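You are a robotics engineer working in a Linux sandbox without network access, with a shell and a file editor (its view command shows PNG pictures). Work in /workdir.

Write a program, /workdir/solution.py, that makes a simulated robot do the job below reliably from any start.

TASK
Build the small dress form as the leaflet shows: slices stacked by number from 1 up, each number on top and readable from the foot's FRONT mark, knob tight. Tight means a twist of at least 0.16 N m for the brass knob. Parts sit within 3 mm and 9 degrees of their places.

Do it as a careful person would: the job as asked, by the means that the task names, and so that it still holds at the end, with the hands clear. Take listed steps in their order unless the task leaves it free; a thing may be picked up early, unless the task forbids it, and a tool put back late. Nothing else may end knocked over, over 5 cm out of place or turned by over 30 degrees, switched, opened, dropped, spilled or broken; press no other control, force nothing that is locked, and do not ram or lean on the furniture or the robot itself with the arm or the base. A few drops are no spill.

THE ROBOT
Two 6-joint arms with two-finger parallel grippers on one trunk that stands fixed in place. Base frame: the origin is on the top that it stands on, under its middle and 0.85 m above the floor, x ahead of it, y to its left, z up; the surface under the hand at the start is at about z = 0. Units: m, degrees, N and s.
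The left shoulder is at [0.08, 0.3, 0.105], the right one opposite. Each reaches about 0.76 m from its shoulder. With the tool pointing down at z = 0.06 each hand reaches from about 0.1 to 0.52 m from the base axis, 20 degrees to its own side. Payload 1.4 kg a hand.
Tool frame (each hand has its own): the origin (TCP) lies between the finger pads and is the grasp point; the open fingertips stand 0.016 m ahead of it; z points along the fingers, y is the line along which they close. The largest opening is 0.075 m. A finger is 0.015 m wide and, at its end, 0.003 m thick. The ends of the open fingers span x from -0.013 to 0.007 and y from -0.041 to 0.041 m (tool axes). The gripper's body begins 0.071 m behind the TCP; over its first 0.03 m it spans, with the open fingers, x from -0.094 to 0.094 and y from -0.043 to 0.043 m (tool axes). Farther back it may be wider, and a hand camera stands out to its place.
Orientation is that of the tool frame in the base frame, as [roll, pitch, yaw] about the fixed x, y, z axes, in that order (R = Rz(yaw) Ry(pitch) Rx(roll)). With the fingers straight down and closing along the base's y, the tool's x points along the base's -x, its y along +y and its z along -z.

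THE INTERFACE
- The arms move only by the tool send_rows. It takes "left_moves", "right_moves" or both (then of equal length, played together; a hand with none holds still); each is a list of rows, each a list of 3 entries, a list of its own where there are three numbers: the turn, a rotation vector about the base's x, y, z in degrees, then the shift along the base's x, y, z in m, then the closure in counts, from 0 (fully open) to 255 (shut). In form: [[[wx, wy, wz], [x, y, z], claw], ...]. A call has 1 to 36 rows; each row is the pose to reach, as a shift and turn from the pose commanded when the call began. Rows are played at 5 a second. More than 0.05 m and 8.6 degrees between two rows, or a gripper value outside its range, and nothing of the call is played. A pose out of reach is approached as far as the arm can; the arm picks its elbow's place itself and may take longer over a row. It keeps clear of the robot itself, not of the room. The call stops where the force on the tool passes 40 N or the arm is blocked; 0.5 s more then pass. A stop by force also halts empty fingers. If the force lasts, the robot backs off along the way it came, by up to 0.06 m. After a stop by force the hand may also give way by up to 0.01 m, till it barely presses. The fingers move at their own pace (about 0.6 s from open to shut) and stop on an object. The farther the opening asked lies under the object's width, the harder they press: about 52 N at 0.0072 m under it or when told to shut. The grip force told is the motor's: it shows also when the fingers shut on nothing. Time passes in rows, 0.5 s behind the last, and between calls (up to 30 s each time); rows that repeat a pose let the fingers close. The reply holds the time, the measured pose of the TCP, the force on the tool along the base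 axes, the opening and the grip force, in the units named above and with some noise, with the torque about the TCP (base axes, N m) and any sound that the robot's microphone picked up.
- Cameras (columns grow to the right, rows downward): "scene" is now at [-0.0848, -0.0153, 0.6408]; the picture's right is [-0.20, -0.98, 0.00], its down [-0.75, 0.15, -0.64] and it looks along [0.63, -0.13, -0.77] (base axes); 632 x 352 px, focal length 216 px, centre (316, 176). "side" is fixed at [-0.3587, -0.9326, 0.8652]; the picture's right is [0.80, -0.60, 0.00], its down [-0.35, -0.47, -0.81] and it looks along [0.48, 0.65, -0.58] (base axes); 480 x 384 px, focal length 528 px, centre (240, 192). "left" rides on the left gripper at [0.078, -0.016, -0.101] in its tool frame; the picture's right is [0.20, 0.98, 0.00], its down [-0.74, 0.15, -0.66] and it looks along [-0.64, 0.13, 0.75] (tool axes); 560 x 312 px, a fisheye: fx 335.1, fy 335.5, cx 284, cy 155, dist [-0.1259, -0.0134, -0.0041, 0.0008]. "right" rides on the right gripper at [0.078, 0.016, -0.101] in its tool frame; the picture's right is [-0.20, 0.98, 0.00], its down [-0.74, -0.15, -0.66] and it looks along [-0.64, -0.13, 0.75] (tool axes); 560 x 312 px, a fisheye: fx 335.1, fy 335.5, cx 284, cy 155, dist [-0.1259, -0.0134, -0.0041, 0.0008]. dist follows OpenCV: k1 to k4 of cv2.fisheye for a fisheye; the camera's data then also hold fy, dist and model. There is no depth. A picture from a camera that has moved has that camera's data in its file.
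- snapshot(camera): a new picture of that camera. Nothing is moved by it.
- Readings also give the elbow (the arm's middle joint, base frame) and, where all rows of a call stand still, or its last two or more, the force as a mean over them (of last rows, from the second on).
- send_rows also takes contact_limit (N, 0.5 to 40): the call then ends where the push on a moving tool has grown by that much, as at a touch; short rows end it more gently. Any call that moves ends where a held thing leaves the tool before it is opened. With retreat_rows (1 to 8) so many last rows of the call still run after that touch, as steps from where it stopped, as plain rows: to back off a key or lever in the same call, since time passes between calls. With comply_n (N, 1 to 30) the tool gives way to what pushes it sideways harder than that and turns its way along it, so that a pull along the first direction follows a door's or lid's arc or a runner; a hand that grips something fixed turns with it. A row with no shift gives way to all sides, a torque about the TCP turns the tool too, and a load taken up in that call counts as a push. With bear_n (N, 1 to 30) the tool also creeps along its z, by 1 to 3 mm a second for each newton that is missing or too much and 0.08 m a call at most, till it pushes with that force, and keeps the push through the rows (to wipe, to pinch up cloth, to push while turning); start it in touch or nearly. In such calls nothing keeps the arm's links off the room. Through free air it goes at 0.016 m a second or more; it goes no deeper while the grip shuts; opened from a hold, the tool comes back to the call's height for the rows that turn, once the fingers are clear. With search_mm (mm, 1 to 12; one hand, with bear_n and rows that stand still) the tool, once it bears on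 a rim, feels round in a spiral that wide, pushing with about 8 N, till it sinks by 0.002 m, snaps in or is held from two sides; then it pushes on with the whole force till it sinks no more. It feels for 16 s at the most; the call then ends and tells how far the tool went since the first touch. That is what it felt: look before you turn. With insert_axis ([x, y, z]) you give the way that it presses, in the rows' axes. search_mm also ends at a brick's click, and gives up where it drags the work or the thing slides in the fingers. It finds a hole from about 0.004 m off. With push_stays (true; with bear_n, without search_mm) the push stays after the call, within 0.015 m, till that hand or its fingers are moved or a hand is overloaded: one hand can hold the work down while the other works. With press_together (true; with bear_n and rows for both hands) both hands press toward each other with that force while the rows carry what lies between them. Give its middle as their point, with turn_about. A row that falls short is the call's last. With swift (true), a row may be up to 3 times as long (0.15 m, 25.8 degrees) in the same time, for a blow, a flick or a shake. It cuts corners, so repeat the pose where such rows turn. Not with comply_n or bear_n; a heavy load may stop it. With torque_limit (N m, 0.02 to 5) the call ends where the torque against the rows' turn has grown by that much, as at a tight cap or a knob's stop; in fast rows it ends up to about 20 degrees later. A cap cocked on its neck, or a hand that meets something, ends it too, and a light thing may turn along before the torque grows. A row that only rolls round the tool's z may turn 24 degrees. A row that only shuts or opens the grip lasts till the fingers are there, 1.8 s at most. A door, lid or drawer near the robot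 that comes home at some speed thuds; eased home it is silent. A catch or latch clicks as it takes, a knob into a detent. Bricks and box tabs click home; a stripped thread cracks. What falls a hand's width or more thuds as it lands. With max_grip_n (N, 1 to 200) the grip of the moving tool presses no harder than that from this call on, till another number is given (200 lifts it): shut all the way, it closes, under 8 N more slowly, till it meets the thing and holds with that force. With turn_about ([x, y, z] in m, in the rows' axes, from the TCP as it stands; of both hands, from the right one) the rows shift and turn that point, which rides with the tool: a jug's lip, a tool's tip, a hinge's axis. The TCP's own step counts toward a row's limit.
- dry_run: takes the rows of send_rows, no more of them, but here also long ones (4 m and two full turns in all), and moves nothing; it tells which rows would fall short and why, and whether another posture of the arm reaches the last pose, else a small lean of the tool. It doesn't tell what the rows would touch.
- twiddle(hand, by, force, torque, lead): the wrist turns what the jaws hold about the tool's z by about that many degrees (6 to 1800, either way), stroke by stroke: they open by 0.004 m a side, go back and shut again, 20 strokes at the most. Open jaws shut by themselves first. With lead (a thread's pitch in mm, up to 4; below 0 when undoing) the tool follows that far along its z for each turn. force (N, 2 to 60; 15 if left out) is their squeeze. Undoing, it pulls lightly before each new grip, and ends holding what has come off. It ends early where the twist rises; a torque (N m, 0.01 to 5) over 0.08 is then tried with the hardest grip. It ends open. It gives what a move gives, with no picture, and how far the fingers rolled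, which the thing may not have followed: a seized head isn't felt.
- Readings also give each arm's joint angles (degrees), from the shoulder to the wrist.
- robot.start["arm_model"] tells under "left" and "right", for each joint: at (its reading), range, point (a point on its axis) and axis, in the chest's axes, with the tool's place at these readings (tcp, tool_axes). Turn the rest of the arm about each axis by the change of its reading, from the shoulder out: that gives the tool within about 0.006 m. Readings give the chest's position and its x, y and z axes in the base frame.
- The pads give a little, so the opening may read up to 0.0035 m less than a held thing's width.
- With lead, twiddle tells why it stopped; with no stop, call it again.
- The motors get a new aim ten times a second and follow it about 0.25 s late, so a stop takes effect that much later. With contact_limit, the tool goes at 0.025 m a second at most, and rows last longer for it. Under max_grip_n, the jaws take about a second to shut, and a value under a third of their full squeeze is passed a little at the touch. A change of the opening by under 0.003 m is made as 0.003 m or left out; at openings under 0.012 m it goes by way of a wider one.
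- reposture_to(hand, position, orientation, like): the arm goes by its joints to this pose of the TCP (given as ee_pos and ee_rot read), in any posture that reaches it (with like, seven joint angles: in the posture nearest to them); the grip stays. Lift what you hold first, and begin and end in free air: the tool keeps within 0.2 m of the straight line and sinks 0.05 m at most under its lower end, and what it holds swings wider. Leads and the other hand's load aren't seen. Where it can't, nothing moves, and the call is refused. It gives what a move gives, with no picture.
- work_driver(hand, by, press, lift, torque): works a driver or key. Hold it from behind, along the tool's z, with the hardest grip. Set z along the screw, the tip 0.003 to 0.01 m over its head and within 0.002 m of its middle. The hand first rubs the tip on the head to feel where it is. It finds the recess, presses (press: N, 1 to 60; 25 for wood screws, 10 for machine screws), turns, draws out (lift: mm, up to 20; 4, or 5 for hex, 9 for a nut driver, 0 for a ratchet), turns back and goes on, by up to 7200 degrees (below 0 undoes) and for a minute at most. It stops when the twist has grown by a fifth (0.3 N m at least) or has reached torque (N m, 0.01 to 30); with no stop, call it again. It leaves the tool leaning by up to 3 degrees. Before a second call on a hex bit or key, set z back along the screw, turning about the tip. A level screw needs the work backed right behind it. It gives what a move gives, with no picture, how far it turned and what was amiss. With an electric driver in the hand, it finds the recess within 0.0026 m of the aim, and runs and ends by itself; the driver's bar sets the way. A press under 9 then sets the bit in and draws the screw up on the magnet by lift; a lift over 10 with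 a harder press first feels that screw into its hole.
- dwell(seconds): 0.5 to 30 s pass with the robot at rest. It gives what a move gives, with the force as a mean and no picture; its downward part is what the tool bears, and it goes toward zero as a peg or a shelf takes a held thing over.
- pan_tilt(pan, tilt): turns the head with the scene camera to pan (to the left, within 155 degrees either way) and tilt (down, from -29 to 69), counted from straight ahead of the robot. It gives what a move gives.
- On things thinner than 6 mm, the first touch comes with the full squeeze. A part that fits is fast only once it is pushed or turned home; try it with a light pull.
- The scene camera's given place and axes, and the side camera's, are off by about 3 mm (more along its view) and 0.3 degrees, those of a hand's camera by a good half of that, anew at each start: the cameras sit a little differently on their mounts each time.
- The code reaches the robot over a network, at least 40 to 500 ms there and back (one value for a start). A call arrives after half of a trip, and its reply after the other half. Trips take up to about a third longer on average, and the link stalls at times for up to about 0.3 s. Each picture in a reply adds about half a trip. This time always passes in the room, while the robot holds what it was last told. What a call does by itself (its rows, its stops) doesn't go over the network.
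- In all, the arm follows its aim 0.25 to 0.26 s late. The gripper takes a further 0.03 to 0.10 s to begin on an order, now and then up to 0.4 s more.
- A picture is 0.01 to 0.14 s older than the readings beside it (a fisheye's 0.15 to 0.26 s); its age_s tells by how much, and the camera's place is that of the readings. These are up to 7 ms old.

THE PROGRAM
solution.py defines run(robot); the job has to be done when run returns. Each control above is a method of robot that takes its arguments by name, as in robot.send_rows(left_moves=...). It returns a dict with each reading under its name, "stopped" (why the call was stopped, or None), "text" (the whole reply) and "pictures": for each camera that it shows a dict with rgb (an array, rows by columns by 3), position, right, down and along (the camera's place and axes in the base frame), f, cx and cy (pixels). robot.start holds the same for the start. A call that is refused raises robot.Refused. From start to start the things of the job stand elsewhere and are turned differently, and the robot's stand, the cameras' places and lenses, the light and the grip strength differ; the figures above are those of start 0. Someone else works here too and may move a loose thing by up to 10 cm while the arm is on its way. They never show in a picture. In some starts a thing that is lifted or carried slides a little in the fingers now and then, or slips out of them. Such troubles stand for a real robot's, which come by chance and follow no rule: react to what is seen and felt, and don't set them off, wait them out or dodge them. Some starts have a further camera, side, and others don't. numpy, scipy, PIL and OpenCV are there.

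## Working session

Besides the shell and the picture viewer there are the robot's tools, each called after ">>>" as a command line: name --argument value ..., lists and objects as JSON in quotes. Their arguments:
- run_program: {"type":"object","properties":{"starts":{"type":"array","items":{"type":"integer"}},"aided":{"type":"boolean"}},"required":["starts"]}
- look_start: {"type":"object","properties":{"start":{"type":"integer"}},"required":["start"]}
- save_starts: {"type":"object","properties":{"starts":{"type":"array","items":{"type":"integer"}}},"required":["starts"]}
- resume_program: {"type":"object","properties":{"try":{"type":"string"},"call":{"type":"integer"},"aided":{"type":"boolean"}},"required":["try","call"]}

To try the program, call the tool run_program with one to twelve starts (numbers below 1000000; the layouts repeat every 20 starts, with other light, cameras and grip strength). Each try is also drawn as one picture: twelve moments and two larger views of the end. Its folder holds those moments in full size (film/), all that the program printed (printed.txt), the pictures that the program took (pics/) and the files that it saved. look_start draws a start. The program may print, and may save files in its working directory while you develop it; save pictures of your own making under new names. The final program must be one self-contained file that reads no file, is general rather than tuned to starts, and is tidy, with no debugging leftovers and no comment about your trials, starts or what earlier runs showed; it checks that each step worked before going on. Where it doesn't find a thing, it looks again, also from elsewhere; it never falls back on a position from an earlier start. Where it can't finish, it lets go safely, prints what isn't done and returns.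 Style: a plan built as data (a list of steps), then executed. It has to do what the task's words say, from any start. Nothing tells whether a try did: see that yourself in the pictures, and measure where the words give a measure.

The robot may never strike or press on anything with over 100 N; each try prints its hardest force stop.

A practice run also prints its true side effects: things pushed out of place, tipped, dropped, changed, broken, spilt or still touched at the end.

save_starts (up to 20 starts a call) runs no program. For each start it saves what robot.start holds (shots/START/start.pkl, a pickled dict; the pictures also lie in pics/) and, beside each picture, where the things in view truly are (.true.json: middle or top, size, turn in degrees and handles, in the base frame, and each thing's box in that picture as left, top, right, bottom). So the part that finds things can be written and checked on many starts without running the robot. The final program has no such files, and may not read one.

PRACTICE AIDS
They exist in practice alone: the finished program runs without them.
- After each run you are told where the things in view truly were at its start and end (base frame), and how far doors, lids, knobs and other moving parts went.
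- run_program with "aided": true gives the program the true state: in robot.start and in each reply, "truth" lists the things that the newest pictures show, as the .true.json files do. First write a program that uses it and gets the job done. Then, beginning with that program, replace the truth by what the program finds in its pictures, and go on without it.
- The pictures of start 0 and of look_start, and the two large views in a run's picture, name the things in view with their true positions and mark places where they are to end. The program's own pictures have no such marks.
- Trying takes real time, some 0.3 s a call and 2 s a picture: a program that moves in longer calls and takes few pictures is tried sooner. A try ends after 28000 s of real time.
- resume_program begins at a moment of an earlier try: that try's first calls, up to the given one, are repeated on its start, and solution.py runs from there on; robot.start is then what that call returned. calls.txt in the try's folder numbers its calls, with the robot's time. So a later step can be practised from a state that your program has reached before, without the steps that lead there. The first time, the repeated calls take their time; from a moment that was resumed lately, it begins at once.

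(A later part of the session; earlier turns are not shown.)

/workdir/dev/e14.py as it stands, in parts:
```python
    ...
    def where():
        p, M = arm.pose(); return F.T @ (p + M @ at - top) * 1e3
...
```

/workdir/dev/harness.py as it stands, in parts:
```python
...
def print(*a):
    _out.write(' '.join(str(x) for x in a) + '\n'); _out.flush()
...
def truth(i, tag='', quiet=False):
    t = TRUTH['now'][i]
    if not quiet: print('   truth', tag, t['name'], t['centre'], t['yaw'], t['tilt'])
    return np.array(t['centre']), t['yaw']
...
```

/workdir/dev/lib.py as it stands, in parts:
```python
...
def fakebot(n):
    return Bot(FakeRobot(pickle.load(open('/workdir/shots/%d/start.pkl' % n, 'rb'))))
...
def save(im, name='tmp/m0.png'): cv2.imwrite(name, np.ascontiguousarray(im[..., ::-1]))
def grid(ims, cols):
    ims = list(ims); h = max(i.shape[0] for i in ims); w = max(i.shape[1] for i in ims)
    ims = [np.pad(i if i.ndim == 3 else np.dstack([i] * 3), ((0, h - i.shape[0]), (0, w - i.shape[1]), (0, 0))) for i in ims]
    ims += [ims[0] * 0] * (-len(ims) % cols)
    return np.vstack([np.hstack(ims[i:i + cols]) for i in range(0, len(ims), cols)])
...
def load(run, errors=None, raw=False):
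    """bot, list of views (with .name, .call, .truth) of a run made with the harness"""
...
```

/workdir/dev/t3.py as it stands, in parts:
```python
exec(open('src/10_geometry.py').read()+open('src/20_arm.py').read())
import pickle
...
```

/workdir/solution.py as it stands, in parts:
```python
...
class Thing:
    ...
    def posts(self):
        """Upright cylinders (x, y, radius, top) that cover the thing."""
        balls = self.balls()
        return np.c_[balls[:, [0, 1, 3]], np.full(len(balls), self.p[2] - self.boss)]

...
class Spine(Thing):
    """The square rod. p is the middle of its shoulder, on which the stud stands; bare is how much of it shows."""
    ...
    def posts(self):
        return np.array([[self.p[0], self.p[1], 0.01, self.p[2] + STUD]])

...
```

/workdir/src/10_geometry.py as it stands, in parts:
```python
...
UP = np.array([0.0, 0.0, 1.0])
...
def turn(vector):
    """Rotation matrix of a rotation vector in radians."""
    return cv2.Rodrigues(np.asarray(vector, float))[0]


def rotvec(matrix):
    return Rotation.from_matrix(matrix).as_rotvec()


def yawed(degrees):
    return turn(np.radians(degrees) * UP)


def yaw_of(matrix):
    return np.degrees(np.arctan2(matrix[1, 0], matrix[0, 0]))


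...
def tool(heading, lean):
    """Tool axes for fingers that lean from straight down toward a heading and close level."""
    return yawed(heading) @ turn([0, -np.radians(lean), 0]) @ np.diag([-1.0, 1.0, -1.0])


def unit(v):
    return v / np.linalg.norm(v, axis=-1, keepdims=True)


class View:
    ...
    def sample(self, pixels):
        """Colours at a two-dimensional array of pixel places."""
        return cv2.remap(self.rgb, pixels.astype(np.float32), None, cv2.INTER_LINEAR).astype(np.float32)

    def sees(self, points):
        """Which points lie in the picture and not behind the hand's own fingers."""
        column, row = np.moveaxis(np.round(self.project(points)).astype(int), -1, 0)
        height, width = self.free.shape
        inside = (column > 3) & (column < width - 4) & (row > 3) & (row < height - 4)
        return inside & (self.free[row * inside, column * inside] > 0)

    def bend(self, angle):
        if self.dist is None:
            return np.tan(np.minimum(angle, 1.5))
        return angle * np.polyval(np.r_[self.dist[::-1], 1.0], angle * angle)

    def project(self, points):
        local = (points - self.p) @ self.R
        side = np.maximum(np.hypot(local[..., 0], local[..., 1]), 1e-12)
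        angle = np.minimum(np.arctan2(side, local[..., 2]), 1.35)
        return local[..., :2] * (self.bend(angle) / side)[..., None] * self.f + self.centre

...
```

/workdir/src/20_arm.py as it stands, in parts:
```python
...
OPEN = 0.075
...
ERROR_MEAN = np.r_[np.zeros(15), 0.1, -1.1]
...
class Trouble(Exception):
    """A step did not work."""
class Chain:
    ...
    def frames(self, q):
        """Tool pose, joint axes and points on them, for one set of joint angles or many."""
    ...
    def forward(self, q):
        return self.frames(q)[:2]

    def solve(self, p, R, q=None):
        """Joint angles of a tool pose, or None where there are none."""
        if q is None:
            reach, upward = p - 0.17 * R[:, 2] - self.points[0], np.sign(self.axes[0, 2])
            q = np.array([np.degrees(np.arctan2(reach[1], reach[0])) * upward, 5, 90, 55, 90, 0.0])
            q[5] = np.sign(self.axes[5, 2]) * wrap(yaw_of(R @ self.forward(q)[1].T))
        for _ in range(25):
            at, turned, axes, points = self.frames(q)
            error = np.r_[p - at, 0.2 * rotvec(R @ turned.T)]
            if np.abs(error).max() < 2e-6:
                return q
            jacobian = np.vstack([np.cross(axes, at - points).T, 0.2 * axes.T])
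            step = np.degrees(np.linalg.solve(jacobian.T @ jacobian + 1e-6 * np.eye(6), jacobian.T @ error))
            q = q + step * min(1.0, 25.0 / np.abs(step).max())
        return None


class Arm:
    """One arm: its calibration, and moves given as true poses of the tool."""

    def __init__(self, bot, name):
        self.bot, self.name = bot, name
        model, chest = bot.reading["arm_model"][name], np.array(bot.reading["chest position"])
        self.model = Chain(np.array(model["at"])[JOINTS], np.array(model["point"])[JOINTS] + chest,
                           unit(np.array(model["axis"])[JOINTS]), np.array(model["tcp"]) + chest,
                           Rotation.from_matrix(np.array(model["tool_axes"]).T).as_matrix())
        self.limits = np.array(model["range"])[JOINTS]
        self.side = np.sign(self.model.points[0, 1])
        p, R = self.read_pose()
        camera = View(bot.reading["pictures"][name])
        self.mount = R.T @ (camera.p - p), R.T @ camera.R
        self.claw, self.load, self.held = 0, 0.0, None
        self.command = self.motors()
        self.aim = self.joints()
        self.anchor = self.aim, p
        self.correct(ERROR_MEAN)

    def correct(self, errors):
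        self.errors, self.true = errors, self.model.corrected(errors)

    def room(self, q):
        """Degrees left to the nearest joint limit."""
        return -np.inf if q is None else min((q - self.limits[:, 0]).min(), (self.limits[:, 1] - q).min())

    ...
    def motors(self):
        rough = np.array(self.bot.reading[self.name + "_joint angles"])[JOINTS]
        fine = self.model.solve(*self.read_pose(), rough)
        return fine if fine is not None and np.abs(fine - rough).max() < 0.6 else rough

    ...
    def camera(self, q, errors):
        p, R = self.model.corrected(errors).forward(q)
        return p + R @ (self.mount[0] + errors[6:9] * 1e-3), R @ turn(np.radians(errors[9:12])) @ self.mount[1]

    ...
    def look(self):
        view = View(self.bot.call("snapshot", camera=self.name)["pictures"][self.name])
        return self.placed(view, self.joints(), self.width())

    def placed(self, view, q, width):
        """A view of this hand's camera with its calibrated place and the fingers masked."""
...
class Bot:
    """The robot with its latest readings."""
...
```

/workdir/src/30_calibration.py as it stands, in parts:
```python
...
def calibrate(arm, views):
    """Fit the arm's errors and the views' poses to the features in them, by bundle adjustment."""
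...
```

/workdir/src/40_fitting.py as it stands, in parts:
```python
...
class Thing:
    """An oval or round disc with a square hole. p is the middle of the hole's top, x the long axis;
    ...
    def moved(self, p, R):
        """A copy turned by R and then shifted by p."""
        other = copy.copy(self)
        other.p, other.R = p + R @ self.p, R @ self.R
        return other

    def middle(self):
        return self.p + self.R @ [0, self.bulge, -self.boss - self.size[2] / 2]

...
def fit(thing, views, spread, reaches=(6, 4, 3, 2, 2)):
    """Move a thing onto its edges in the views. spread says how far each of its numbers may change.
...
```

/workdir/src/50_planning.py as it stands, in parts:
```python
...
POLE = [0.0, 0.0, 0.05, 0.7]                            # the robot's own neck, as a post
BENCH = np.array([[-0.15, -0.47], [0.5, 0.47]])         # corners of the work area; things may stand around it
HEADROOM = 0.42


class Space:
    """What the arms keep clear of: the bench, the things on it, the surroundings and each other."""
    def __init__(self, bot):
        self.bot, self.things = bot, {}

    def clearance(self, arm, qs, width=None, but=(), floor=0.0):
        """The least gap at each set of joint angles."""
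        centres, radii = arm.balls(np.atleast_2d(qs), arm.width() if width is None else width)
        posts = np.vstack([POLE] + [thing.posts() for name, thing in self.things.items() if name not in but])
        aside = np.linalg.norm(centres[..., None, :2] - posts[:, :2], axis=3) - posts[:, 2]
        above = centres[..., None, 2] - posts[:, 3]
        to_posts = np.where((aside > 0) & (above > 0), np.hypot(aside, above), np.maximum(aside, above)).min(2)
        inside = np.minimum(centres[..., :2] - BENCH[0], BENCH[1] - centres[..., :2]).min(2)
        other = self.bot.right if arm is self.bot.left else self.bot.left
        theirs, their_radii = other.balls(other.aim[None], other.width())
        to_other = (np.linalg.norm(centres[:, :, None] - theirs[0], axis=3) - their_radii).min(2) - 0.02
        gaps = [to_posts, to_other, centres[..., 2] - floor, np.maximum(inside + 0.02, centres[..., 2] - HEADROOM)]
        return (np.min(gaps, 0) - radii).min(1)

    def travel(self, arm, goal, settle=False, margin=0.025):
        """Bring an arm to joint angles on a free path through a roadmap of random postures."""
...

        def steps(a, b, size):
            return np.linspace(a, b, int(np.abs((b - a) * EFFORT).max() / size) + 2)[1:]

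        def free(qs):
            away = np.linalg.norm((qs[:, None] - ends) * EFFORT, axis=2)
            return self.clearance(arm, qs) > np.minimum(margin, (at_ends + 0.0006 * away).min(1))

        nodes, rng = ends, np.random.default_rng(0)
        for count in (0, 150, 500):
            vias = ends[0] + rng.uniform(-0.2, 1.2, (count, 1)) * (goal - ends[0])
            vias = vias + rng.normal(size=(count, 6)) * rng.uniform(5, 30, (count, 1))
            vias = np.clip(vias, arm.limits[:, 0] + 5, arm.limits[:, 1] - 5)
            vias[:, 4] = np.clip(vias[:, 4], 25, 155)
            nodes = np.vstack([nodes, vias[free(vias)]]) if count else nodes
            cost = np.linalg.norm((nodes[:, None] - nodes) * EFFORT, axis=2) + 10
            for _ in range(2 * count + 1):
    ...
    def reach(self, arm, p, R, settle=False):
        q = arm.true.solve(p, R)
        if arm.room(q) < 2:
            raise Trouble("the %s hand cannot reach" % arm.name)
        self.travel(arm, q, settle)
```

```bash
cd /workdir && cat runs/016*/out.txt | sed 's/array//g; s/  */ /g' | cut -c1-200
```

```text
50 20 -22.0 [-0.11 0.18 0.22] [-0.5, -0.5, -0.8] [0.273, -0.027, 0.142] 1
50 16 -18.9 [-0.22 0.21 0.27] [-1.7, -0.8, -0.8] [0.273, -0.027, 0.142] 1
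50 13 -13.5 [ 0.11 -0.12 0.02] [-1.3, -0.9, -1.3] [0.272, -0.026, 0.142] 2
50 10 -13.3 [-0. 0.11 -0.29] [0.4, -2.0, -0.4] [0.273, -0.026, 0.142] 2
50 7 -12.5 [-0.1 0.14 -0.53] [-0.1, -3.1, 0.0] [0.273, -0.025, 0.142] 2
50 4 -11.0 [-0.21 0.24 -0.79] [-0.4, -5.3, 0.1] [0.273, -0.024, 0.142] 2
50 1 -8.2 [-0.1 0.18 -0.98] [-0.5, -5.5, 0.8] [0.273, -0.022, 0.143] 3
50 -2 -4.6 [ 0.12 0.01 -1.03] [-0.8, -5.3, 0.0] [0.273, -0.02, 0.143] 4
50 -5 -0.5 [ 0.32 0.04 -0.71] [-0.5, -5.4, 0.7] [0.272, -0.018, 0.144] 5
52 20 -21.8 [ 0.26 -0.09 0.07] [-0.8, -1.2, -0.8] [0.274, -0.028, 0.142] 0
52 16 -17.7 [-0.09 -0.01 0.04] [1.3, -0.3, 1.3] [0.274, -0.028, 0.142] 0
52 13 -13.3 [ 0.02 -0.13 0.24] [-0.5, -0.5, -0.4] [0.274, -0.028, 0.142] 0
52 10 -10.5 [ 0.36 -0.34 0.18] [-0.7, -0.7, -0.2] [0.274, -0.027, 0.142] 1
52 7 -8.8 [ 0.01 -0.03 0.03] [-1.1, -1.3, -1.3] [0.273, -0.026, 0.142] 1
52 4 -8.8 [-0.1 0.25 -0.37] [-1.3, -2.5, -1.0] [0.274, -0.025, 0.142] 2
52 1 -7.2 [-0.1 0.37 -0.61] [-0.7, -4.6, 0.0] [0.274, -0.024, 0.142] 2
52 -2 -4.7 [-0.1 0.3 -0.81] [-0.4, -5.1, 0.1] [0.274, -0.023, 0.142] 3
52 -5 -2.0 [ 0.02 0.17 -0.88] [-1.4, -5.2, -1.0] [0.274, -0.021, 0.143] 4
table 30 26 [ 0.42 1. 28.54] [ 0.31 -0.16 -0.02] [0.3, -0.9, -0.7]
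table 30 23 [ 0.51 1.83 28.24] [ 0.63 -0.25 0.04] [1.4, -1.2, 1.0]
table 30 20 [ 1. 1.75 24.5 ] [ 0.42 -0.16 -0.03] [0.2, -0.1, 0.3]
table 30 17 [ 0.82 1.75 22.86] [ 0.53 -0.16 0.08] [-1.0, 0.2, 1.4]
table 30 14 [ 0.96 1.19 19.16] [ 0.33 -0.07 0.01] [-0.2, 0.1, 0.2]
table 30 11 [ 1.2 1.69 17.41] [ 0.54 -0.16 -0.04] [-0.3, -0.8, 2.1]
table 30 8 [ 0.82 1.85 17.33] [ 0.55 -0.17 -0.03] [-0.2, -1.7, 4.9]
table 50 24 [ 1.22 0.43 25.42] [ 0.18 -0.1 0.02] [-0.9, -0.1, -0.4]
table 50 21 [ 1.81 1.6 25.31] [ 0.28 -0.38 -0.17] [-0.5, 0.1, 1.2]
table 50 18 [ 1.09 2.02 22.83] [ 0.39 -0.24 0.11] [-0.8, -0.6, 1.1]
table 50 15 [ 0.53 1.01 18.86] [ 0.4 -0.18 0.08] [-1.0, -0.6, -0.3]
table 50 12 [ 1.65 1.12 16.29] [ 0.3 -0.17 0.04] [1.2, -0.4, 0.1]
table 50 9 [ 1.92 1.61 15.71] [ 0.63 -0.1 0.1 ] [0.2, -2.5, 3.2]
table 50 6 [ 1.02 2.33 15.67] [ 1.04 -0.24 0.09] [-0.3, -3.7, 5.3]
table 56 32 [ 0.93 -0.34 33.16] [ 0.02 -0.06 0.04] [-0.1, -0.9, 0.3]
table 56 29 [ 1.88 0.78 32.53] [ 0.12 -0.24 -0.12] [0.2, -0.6, 0.7]
table 56 26 [ 1.19 1.04 30.49] [ 0.44 -0.3 0.02] [0.2, 0.2, 0.4]
table 56 23 [ 1.8 -0.91 25.84] [ 0.15 -0.13 -0.19] [0.2, 0.0, 0.2]
table 56 20 [ 2.4 -0.76 23.39] [-0.14 0.04 -0.27] [-0.5, -1.5, 3.0]
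table 56 17 [ 3.09 -0.74 23.39] [-0.11 0.03 -0.4 ] [-2.3, -3.2, 8.6]
table 56 14 [ 3.89 -0.31 23.21] [-0.21 -0.05 -0.81] [0.0, -4.6, 12.0]
table 60 42 [ 1.35 0.1 43.59] [ 0.16 0.09 -0.01] [-0.8, 1.2, -0.1]
table 60 39 [ 1.7 1.27 43.81] [ 0.47 -0.08 -0.06] [-0.3, 0.4, 0.9]
table 60 36 [ 1.49 1.06 40.53] [ 0.17 0.02 -0.08] [-0.6, -1.0, -0.2]
table 60 33 [ 1.65 1.75 37.4 ] [0.17 0.03 0.03] [0.6, -1.0, 0.6]
table 60 30 [ 1.43 0.64 34.93] [ 0.29 -0.04 -0.07] [-0.1, 0.2, 1.6]
table 60 27 [ 1.8 0.55 34.89] [ 0.31 0.01 -0.11] [-0.5, -3.8, 7.8]
table 60 24 [ 1.31 1.33 34.31] [ 0.12 0.15 -0.12] [-0.6, -4.4, 15.8]
```

```bash
cd /workdir && cat > dev/prep.py <<'EOF'
# calibrated views of the survey runs, cached
from lib import *
def cached(run):
    b,V=load(run,raw=True); f='tmp/cal_%s.pkl'%os.path.basename(run)
    if not os.path.exists(f):
        for a in (b.left,b.right): calibrate(a,[v for v in V if v.name==a.name])
        pickle.dump(([b.left.errors,b.right.errors],[(v.p,v.R) for v in V]),open(f,'wb'))
    E,P=pickle.load(open(f,'rb')); b.left.correct(E[0]); b.right.correct(E[1])
    for v,(p,R) in zip(V,P): v.p,v.R=p,R
    return b,V
def ortho(V,lo,hi,z,res=.001):
    X,Y=np.meshgrid(np.arange(hi[0],lo[0],-res),np.arange(hi[1],lo[1],-res),indexing='ij'); P=np.dstack([X,Y,X*0+z])
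    S=[];W=[]
    for v in V:
        S.append(v.sample(v.project(P))); d=v.p-P; W.append(v.sees(P)*unit(d)[...,2]**8/(d**2).sum(2))
    S=np.array(S);W=np.array(W); return ((S*W[...,None]).sum(0)/(W.sum(0)[...,None]+1e-9)).astype(np.uint8)
if __name__=='__main__':
    ims=[]
    for n in (13,10,16,7):
        b,V=cached('runs/008_start%d'%n); ims.append(ortho(V,(.12,-.52),(.5,.5),.021,.0012))
    save(grid(ims,1))
EOF
python3 dev/prep.py
```

```text
(no output)
```

View /workdir/tmp/m0.png

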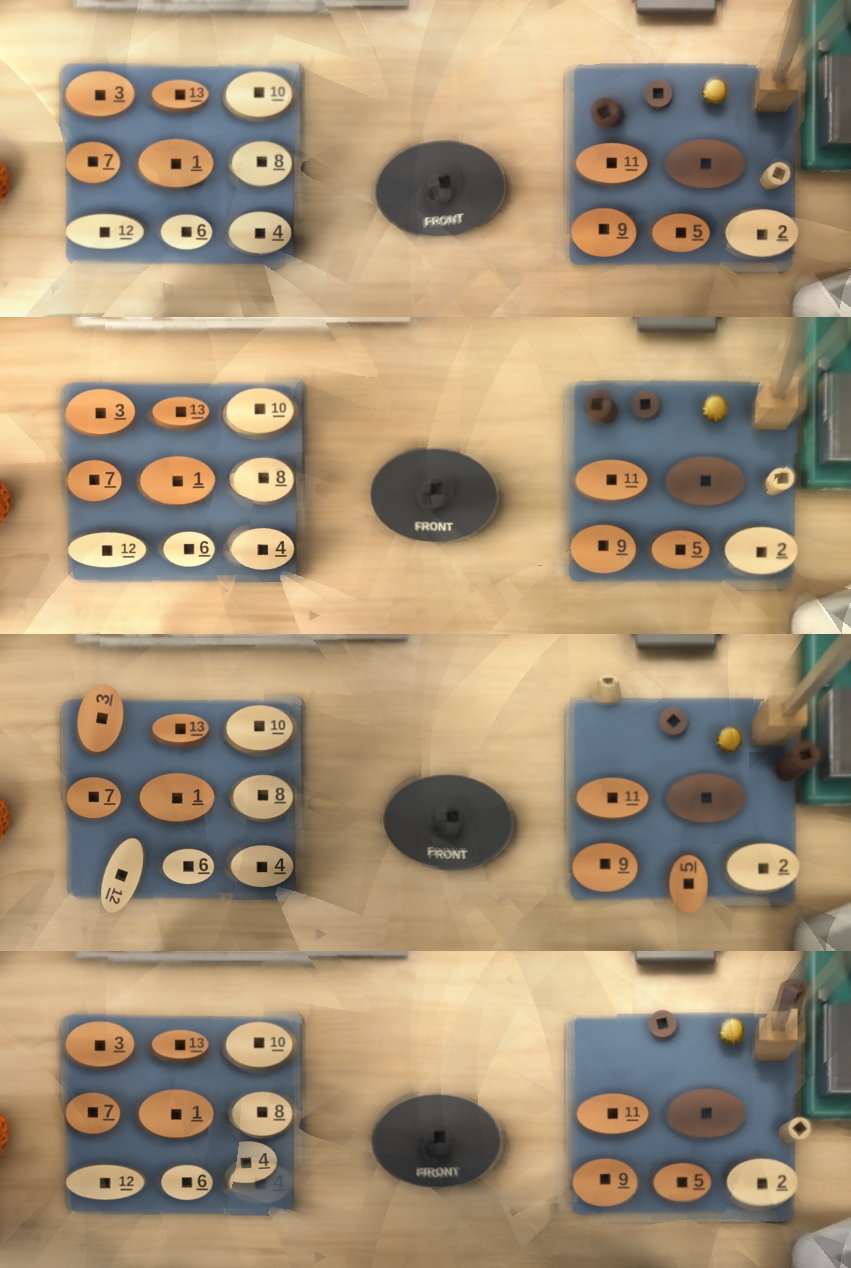

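```bash
cd /workdir && cat > dev/t15.py <<'EOF'
from prep import *
ims=[]
def at(row,col,k): return np.array([.5-(row-317*k)*.0012,.5-col*.0012])
for k,n,pts in ((0,13,dict(cap=(93,658),knob=(91,714),neck=(176,775),s13=(95,180))),(1,10,dict(cap=(404,645),knob=(408,715),neck=(481,780),s13=(412,180))),(2,16,dict(cap=(721,674),knob=(739,729),neck=(690,608),s13=(728,180)))):
    b,V=cached('runs/008_start%d'%n)
    for name,(r,c) in pts.items():
        size=dict(cap=(.032,.032,.010),knob=(.028,.028,.012),neck=(.024,.024,.02),s13=(.066,.034,.012))[name]
        t=Thing(name,*size); t.p=np.r_[at(r,c,k),.009+size[2]-(.008 if (n,name)==(16,'neck') else 0)]; t.R=yawed(-90)
        W=[v for v in V if v.sees(t.p[None])[0] and v.name==('left' if name=='s13' else 'right')]; W.sort(key=lambda v:np.linalg.norm(v.p-t.p))
        best=[]
        for yaw in ((0,) if name in('s13','knob') else (0,22,45,67)):
            g=t.moved(t.p-yawed(yaw)@t.p,yawed(yaw))
            g=fit(g,W[:10],[.01,.01,.005,0,0,.2,0,0,0,0,0],(12,8,5,3)); g=fit(g,W[:10],[.01,.01,.005,0,0,.2,.003,.003,.005,.003*(name=='s13'),.001],(5,4,3,2,2)); best.append(g)
        g=max(best,key=lambda g:g.support)
        print(n,name,g.p*1e3,'%.1f'%yaw_of(g.R),g.size*1e3,'%.1f %.1f %.2f'%(g.bulge*1e3,g.hole*1e3,g.support))
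        if name!='s13':
            W=sorted(W[:8],key=lambda v:unit(v.p-t.p)[2]); 
            for v in (W[0],W[len(W)//2],W[-1]):
                u=v.project(g.middle()); im=cv2.getRectSubPix(v.rgb,(80,80),tuple(u.tolist())); ims.append(cv2.resize(im,None,fx=1.85,fy=1.85,interpolation=cv2.INTER_CUBIC)[::-1,::-1])
save(grid(ims,9))
EOF
python3 dev/t15.py
```

```text
13 cap [ 389.6  -288.92   18.32] -90.3 [32.82 32.88  8.82] 0.0 12.2 0.99
13 knob [ 388.47 -356.63   29.94] -81.2 [28.8  28.35 12.06] 0.0 17.9 0.63
13 neck [ 289.12 -429.36   29.52] -22.9 [26.   26.07 19.25] 0.0 12.4 0.99
13 s13 [386.99 284.34  20.73] -90.1 [67.87 34.28 11.3 ] 0.9 12.0 1.00
10 cap [ 397.04 -273.27   17.77] -85.5 [32.82 32.86  8.76] 0.0 12.1 0.99
10 knob [ 388.84 -357.     29.05] -103.5 [29.01 28.77 11.68] 0.0 14.3 0.64
10 neck [ 303.34 -433.22   29.43] -0.2 [26.11 26.75 19.17] 0.0 12.2 0.97
10 s13 [387.09 283.46  20.42] -89.7 [67.95 34.13 11.53] 1.0 12.3 0.99
16 cap [ 397.22 -307.31   18.19] -45.4 [32.82 32.87  8.66] 0.0 12.0 0.99
16 knob [ 371.83 -374.16   29.42] -68.7 [29.31 28.15 14.04] 0.0 14.5 0.55
16 neck [ 435.63 -229.18   21.41] -10.9 [24.19 27.21 11.4 ] 0.0 13.0 0.48
16 s13 [386.71 283.99  21.09] -89.8 [67.73 34.03 11.59] 1.0 12.4 1.00
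```

View /workdir/tmp/m0.png

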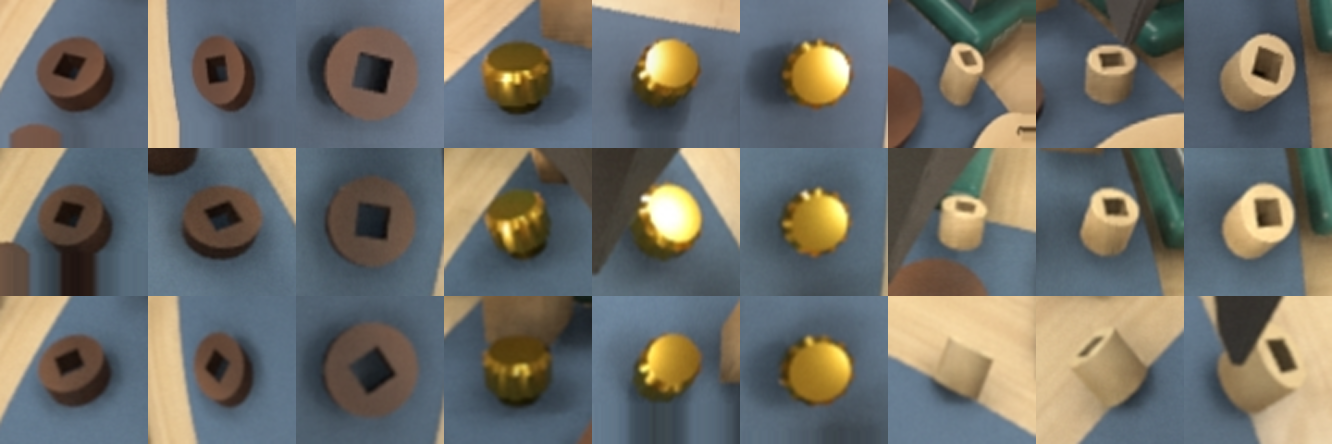

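```bash
cd /workdir && python3 - <<'EOF'
s=open('src/50_planning.py').read()
s=s.replace('''        self.bot, self.things = bot, {}
''','''        self.bot, self.things = bot, {}
        self.unknown, self.floor = CORNERS, 0.05
        self.chance = np.random.default_rng(0)
''')
s=s.replace("HEADROOM = 0.42\n","HEADROOM = 0.42\nCORNERS = [[0.43, y, 0.12, 0.3] for y in (-0.48, 0.48)]  # left alone until they have been looked at\n")
s=s.replace("def clearance(self, arm, qs, width=None, but=(), floor=0.0):","def clearance(self, arm, qs, width=None, but=()):")
s=s.replace("posts = np.vstack([POLE] + [thing.posts() for name, thing in self.things.items() if name not in but])",
"posts = np.vstack([POLE] + self.unknown + [thing.posts() for name, thing in self.things.items() if name not in but])")
s=s.replace("centres[..., 2] - floor,","centres[..., 2] - self.floor,")
s=s.replace("nodes, rng = ends, np.random.default_rng(0)","nodes, rng = ends, self.chance")
s+='''
    def vantages(self, arm, points, count):
        """Postures from which the camera sees the points steeply, closely and from all sides."""
        eye, need, chosen = copy.copy(arm.eye), np.ones(len(points)), []
        for sector in np.linspace(-100, 100, count + 2)[1:-1] * (1 + 2 / count):
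            options = []
            for _ in range(600):
                target = points[self.chance.choice(len(points), p=need / need.sum())]
                azimuth = np.degrees(np.arctan2(*(target - arm.true.points[0])[1::-1]))
                swing, lean, roll, distance = self.chance.uniform([-30, -30, -0.3, 0.17], [30, 15, 0.3, 0.27])
                R = tool(azimuth + sector + swing, lean) @ turn([roll, 0, 0])
                q = arm.true.solve(target - R @ (arm.mount[0] + distance * unit(np.array([-0.4, 0, 1]))), R)
                if arm.room(q) > 5 and self.clearance(arm, q)[0] > 0.028:
                    eye.p, eye.R = arm.camera(q, arm.errors)
                    options.append((eye.quality(points), q))
                if len(options) == 25:
                    break
            if options:
                quality, q = max(options, key=lambda option: option[0] @ need)
                need = need * (1 - 0.7 * quality)
                chosen.append(q)
        return chosen
'''
open('src/50_planning.py','w').write(s)
s=open('src/10_geometry.py').read()
s=s.replace('''    def bend(self, angle):''','''    def quality(self, points):
        """From 0 to 1, how steeply and closely points are seen."""
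        way = self.p - points
        return self.sees(points) * unit(way)[..., 2] ** 3 * np.minimum(1, 0.2 / np.linalg.norm(way, axis=-1))

    def bend(self, angle):''')
open('src/10_geometry.py','w').write(s)
s=open('src/20_arm.py').read()
s=s.replace('''        self.correct(ERROR_MEAN)
''','''        self.correct(ERROR_MEAN)
        self.eye = self.placed(camera, self.aim, OPEN)
''')
open('src/20_arm.py','w').write(s)
EOF
cat > dev/e16.py <<'EOF'
@guarded
def run(robot):
    b = Bot(robot); sp = Space(b)
    for a in (b.left, b.right): sp.reach(a, np.array([0.25, 0.3 * a.side, 0.17]), tool(0, 10))
    for a in (b.right, b.left):
        P = np.array([[x, y * a.side, .02] for x in np.arange(.15, .46, .03) for y in np.arange(-.04, .48, .03)])
        t = time.time(); Q = sp.vantages(a, P, 16); print(len(Q), time.time() - t)
        for q in Q: sp.travel(a, q); a.look()
        sp.reach(a, np.array([0.25, 0.3 * a.side, 0.17]), tool(0, 10))
EOF
cat src/*.py dev/harness.py dev/e16.py > solution.py
cat > dev/t16.py <<'EOF'
from lib import *
import time
b=fakebot(13); sp=Space(b); ims=[]
for a in (b.left,b.right): a.aim=a.true.solve(np.array([0.25, 0.3 * a.side, 0.17]), tool(0, 10))
for a in (b.right,b.left):
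    P = np.array([[x, y * a.side, .02] for x in np.arange(.15, .46, .03) for y in np.arange(-.04, .48, .03)])
    t=time.time(); Q=sp.vantages(a,P,16); print(time.time()-t); 
    if a is b.right: print(np.array(Q).round())
    e=copy.copy(a.eye); tot=0; n=0
    for q in Q:
        e.p,e.R=a.camera(q,a.errors); tot=tot+e.quality(P); n=n+(e.quality(P)>.3)
    print(n.reshape(11,-1))
EOF
python3 dev/t16.py
```

```text
10.02501916885376
[[ 24.  15.  86.  77.  73.  56.]
 [ 36.  23.  87.  79.  67.  64.]
 [ 10.   8.  97.  68.  77.  65.]
 [  6.   2. 106.  68.  82.  36.]
 [ 54.  16.  87.  81.  74.  35.]
 [ 33.   6.  93.  82.  78.  13.]
 [ 10.   7. 103.  77.  82.  13.]
 [ 11.  -7. 121.  83.  83.   3.]
 [ 12.  11.  88.  79.  95. -26.]
 [  5.  -9. 116.  64.  90. -32.]
 [  7.  -3. 122.  82.  91. -14.]
 [ 33.   4. 107.  80.  90. -17.]
 [ 50.  26.  73.  81. 102. -72.]
 [ 14.  -4. 115.  77. 120. -47.]
 [ 45.  26.  70.  74. 109. -85.]
 [ 11. -26. 133.  79. 103. -82.]]
[[ 1  1  1  2  4  4  5  7  6  5  4  4  5  4  3  2  1  1]
 [ 2  1  2  2  5  5  7  9  7  5  4  5  5  7  5  2  1  1]
 [ 2  3  3  3  4  4  5  7  7  6  5  7  6  5  5  2  1  1]
 [ 2  3  3  3  4  5  7  7  7  9  9  7  5  3  4  3  1  0]
 [ 3  4  3  3  7  7  8  7  8 10 10  8  5  4  3  3  1  0]
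 [ 2  3  4  3  6  8  7  7 10  8 10  7  7  6  4  2  1  1]
 [ 3  2  3  4  5  6  8  5  6  5  7  4  4  4  3  3  3  1]
 [ 2  3  3  3  4  6  6  5  4  4  5  6  3  3  3  2  2  1]
 [ 3  3  3  4  4  4  4  3  5  4  4  4  2  2  2  1  1  0]
 [ 2  2  3  2  3  3  3  3  2  3  2  1  1  1  1  1  0  0]
 [ 2  3  2  2  3  3  2  1  1  2  2  1  1  1  0  0  0  0]]
7.642733573913574
[[1 1 2 3 3 3 4 3 4 6 4 3 3 4 2 1 1 0]
 [1 1 2 4 3 3 5 7 7 7 5 5 3 4 4 3 3 0]
 [3 3 4 7 4 5 7 8 9 7 6 7 5 5 4 4 4 1]
 [4 5 6 6 6 4 6 8 8 7 7 6 7 4 4 4 3 1]
 [3 5 5 5 5 4 7 8 7 7 7 5 5 6 3 3 2 1]
 [3 5 5 5 4 3 6 8 7 9 9 4 5 5 3 2 2 1]
 [1 3 3 5 4 3 2 4 5 5 7 5 4 3 2 2 1 0]
 [1 3 4 6 4 3 3 4 4 5 5 4 3 1 1 2 0 0]
 [1 4 5 6 5 5 5 6 4 4 3 3 2 1 1 0 0 0]
 [1 3 3 5 5 4 5 4 5 4 3 2 2 1 1 1 1 0]
 [2 2 3 2 2 3 4 3 2 2 1 1 2 1 1 0 0 0]]
```

```bash
cd /workdir && python3 - <<'EOF'
s=open('src/10_geometry.py').read()
s=s.replace('''    """Rotation matrix of a rotation vector in radians."""
    return cv2.Rodrigues(np.asarray(vector, float))[0]''','''    """Rotation matrices of one or many rotation vectors in radians."""
    return Rotation.from_rotvec(vector).as_matrix()''')
s=s.replace("return turn(np.radians(degrees) * UP)","return turn(np.radians(degrees)[..., None] * UP)")
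s=s.replace("np.arctan2(matrix[1, 0], matrix[0, 0])","np.arctan2(matrix[..., 1, 0], matrix[..., 0, 0])")
s=s.replace("turn([0, -np.radians(lean), 0])","turn(np.radians(lean)[..., None] * [0, -1, 0])")
open('src/10_geometry.py','w').write(s)
s=open('src/20_arm.py').read()
old=s[s.index("    def solve(self, p, R, q=None):"):s.index("class Arm:")]
new='''    def azimuth(self, p):
        return np.degrees(np.arctan2(p[..., 1] - self.points[0, 1], p[..., 0] - self.points[0, 0]))

    def solve(self, p, R, q=None):
        """Joint angles of one or many tool poses; not a number where there are none."""
        if q is None:
            q = np.zeros(p.shape[:-1] + (6,)) + [0, 5, 90, 55, 90, 0]
            q[..., 0] = self.azimuth(p - 0.17 * R[..., 2]) * np.sign(self.axes[0, 2])
            q[..., 5] = yaw_of(R @ self.forward(q)[1].swapaxes(-1, -2)) * np.sign(self.axes[5, 2])
        for _ in range(16):
            at, turned, axes, points = self.frames(q)
            error = np.concatenate([p - at, 0.2 * rotvec(R @ turned.swapaxes(-1, -2))], -1)
            solved = np.abs(error).max(-1, keepdims=True) < 2e-6
            if solved.all():
                break
            rates = np.concatenate([np.cross(axes, at[..., None, :] - points), 0.2 * axes], -1)
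            step = np.linalg.solve(rates @ rates.swapaxes(-1, -2) + 1e-6 * np.eye(6), rates @ error[..., None])[..., 0]
            q = q + np.degrees(step / np.maximum(1, np.abs(step).max(-1, keepdims=True) / 0.45))
        return np.where(solved, q, np.nan)


'''
s=s.replace(old,new)
s=s.replace("return -np.inf if q is None else min((q - self.limits[:, 0]).min(), (self.limits[:, 1] - q).min())",
"return np.nan_to_num(np.minimum(q - self.limits[:, 0], self.limits[:, 1] - q), nan=-90).min(-1)")
s=s.replace("fine if fine is not None and np.abs","fine if np.abs")
s=s.replace("            if q is None:\n                raise Trouble(\"the %s hand cannot","            if self.room(q) < 0:\n                raise Trouble(\"the %s hand cannot")
open('src/20_arm.py','w').write(s)
s=open('src/50_planning.py').read()
s=s[:s.index("    def vantages")]+'''    def usable(self, arm, p, R, margin):
        """The joint angles of those tool poses that the arm reaches with a margin around it."""
        qs = arm.true.solve(p, R)
        qs = qs[arm.room(qs) > 4]
        return qs[self.clearance(arm, qs) > margin] if len(qs) else qs

    def vantages(self, arm, points, count):
        """Postures from which the camera sees the points steeply, closely and from all sides."""
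        eye, need, chosen = copy.copy(arm.eye), np.ones(len(points)), []
        for sector in np.linspace(-1, 1, count) * min(100, 18 * count):
            targets = points[self.chance.choice(len(points), 300, p=need / need.sum())]
            swing, lean, roll, far = self.chance.uniform([-35, -30, -0.3, 0.16], [35, 20, 0.3, 0.28], (300, 4)).T
            R = tool(arm.true.azimuth(targets) + sector + swing, lean) @ turn(roll[:, None] * [1, 0, 0])
            p = targets - R @ arm.mount[0] - far[:, None] * (R @ unit(np.array([-0.4, 0, 1])))
            options = []
            for q in self.usable(arm, p, R, 0.028)[:40]:
                eye.p, eye.R = arm.camera(q, arm.errors)
                options.append((eye.quality(points), q))
            if options:
                quality, q = max(options, key=lambda option: option[0] @ need)
                need = need * (1 - 0.7 * quality)
                chosen.append(q)
        return chosen
'''
open('src/50_planning.py','w').write(s)
EOF
python3 dev/t16.py | head -30
cat > dev/e16.py <<'EOF'
@guarded
def run(robot):
    b = Bot(robot); sp = Space(b)
    for a in (b.left, b.right): sp.reach(a, np.array([0.25, 0.3 * a.side, 0.17]), tool(0, 10))
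    for a in (b.left, b.right):
        P = np.array([[x, y * a.side, .02] for x in np.arange(.15, .46, .03) for y in np.arange(-.04, .48, .03)])
        t = time.time(); Q = sp.vantages(a, P, 16); print(len(Q), time.time() - t)
        for q in Q: sp.travel(a, q); a.look()
        if a is b.right:
            s = Spine('spine', .012, .012, .253); s.p = truth(1)[0] + [0, 0, .12]; sp.things['spine'] = s; sp.unknown = []
            P = np.array([[x, y, .03] for x in np.arange(.30, .46, .02) for y in np.arange(-.47, -.34, .02)])
            for q in sp.vantages(a, P, 4): sp.travel(a, q); a.look()
        sp.reach(a, np.array([0.25, 0.3 * a.side, 0.17]), tool(0, 10))
EOF
cat src/*.py dev/harness.py dev/e16.py > solution.py
```

```text
0.6781520843505859
[[ 11.   5. 109.  68.  61.  57.]
 [  5.  -1. 103.  80.  87.  41.]
 [ 28.  15.  89.  65.  64.  93.]
 [  3.  -9. 113.  79.  82.  13.]
 [ 47.  -4. 102.  82.  84.  42.]
 [ 25.   6.  96.  82.  84.  29.]
 [ 20.   3.  99.  82.  91.  17.]
 [ 13.  -7. 114.  84.  78.  -1.]
 [ 18.  -9. 114.  65.  93. -14.]
 [  8.   5.  93.  72.  83.  -0.]
 [ 25.   3. 112.  78. 101. -43.]
 [  5.  -9. 114.  82.  94. -45.]
 [ 72.  24.  88.  76. 105. -54.]
 [ 51.  28.  80.  65. 118. -88.]
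 [ 26.  -4. 124.  83. 106. -54.]
 [  7. -13. 128.  73. 112. -66.]]
[[3 2 2 3 4 4 4 4 4 4 5 3 5 5 3 3 1 0]
 [3 3 2 3 4 5 4 3 6 6 6 7 6 4 3 3 1 0]
 [3 3 3 3 4 5 5 3 4 6 7 8 7 7 6 3 0 0]
 [2 3 3 4 3 5 6 7 6 8 9 8 8 7 7 3 1 0]
 [1 3 3 5 4 6 8 9 7 9 9 7 7 5 5 3 2 1]
 [2 3 3 4 3 4 7 8 8 9 8 8 8 5 2 4 2 2]
 [2 3 3 3 4 5 3 6 7 9 8 7 5 5 5 4 3 2]
 [3 3 4 3 2 5 6 7 7 5 4 6 4 3 4 4 2 1]
 [2 4 4 3 1 3 6 5 3 1 2 3 3 3 2 0 0 0]
 [2 1 3 3 2 2 2 2 3 1 1 1 1 0 0 0 0 0]
 [1 1 1 1 3 2 1 0 0 0 0 0 0 0 0 0 0 0]]
0.7100186347961426
[[2 3 3 3 3 4 4 7 6 4 4 4 2 3 3 1 0 0]
```

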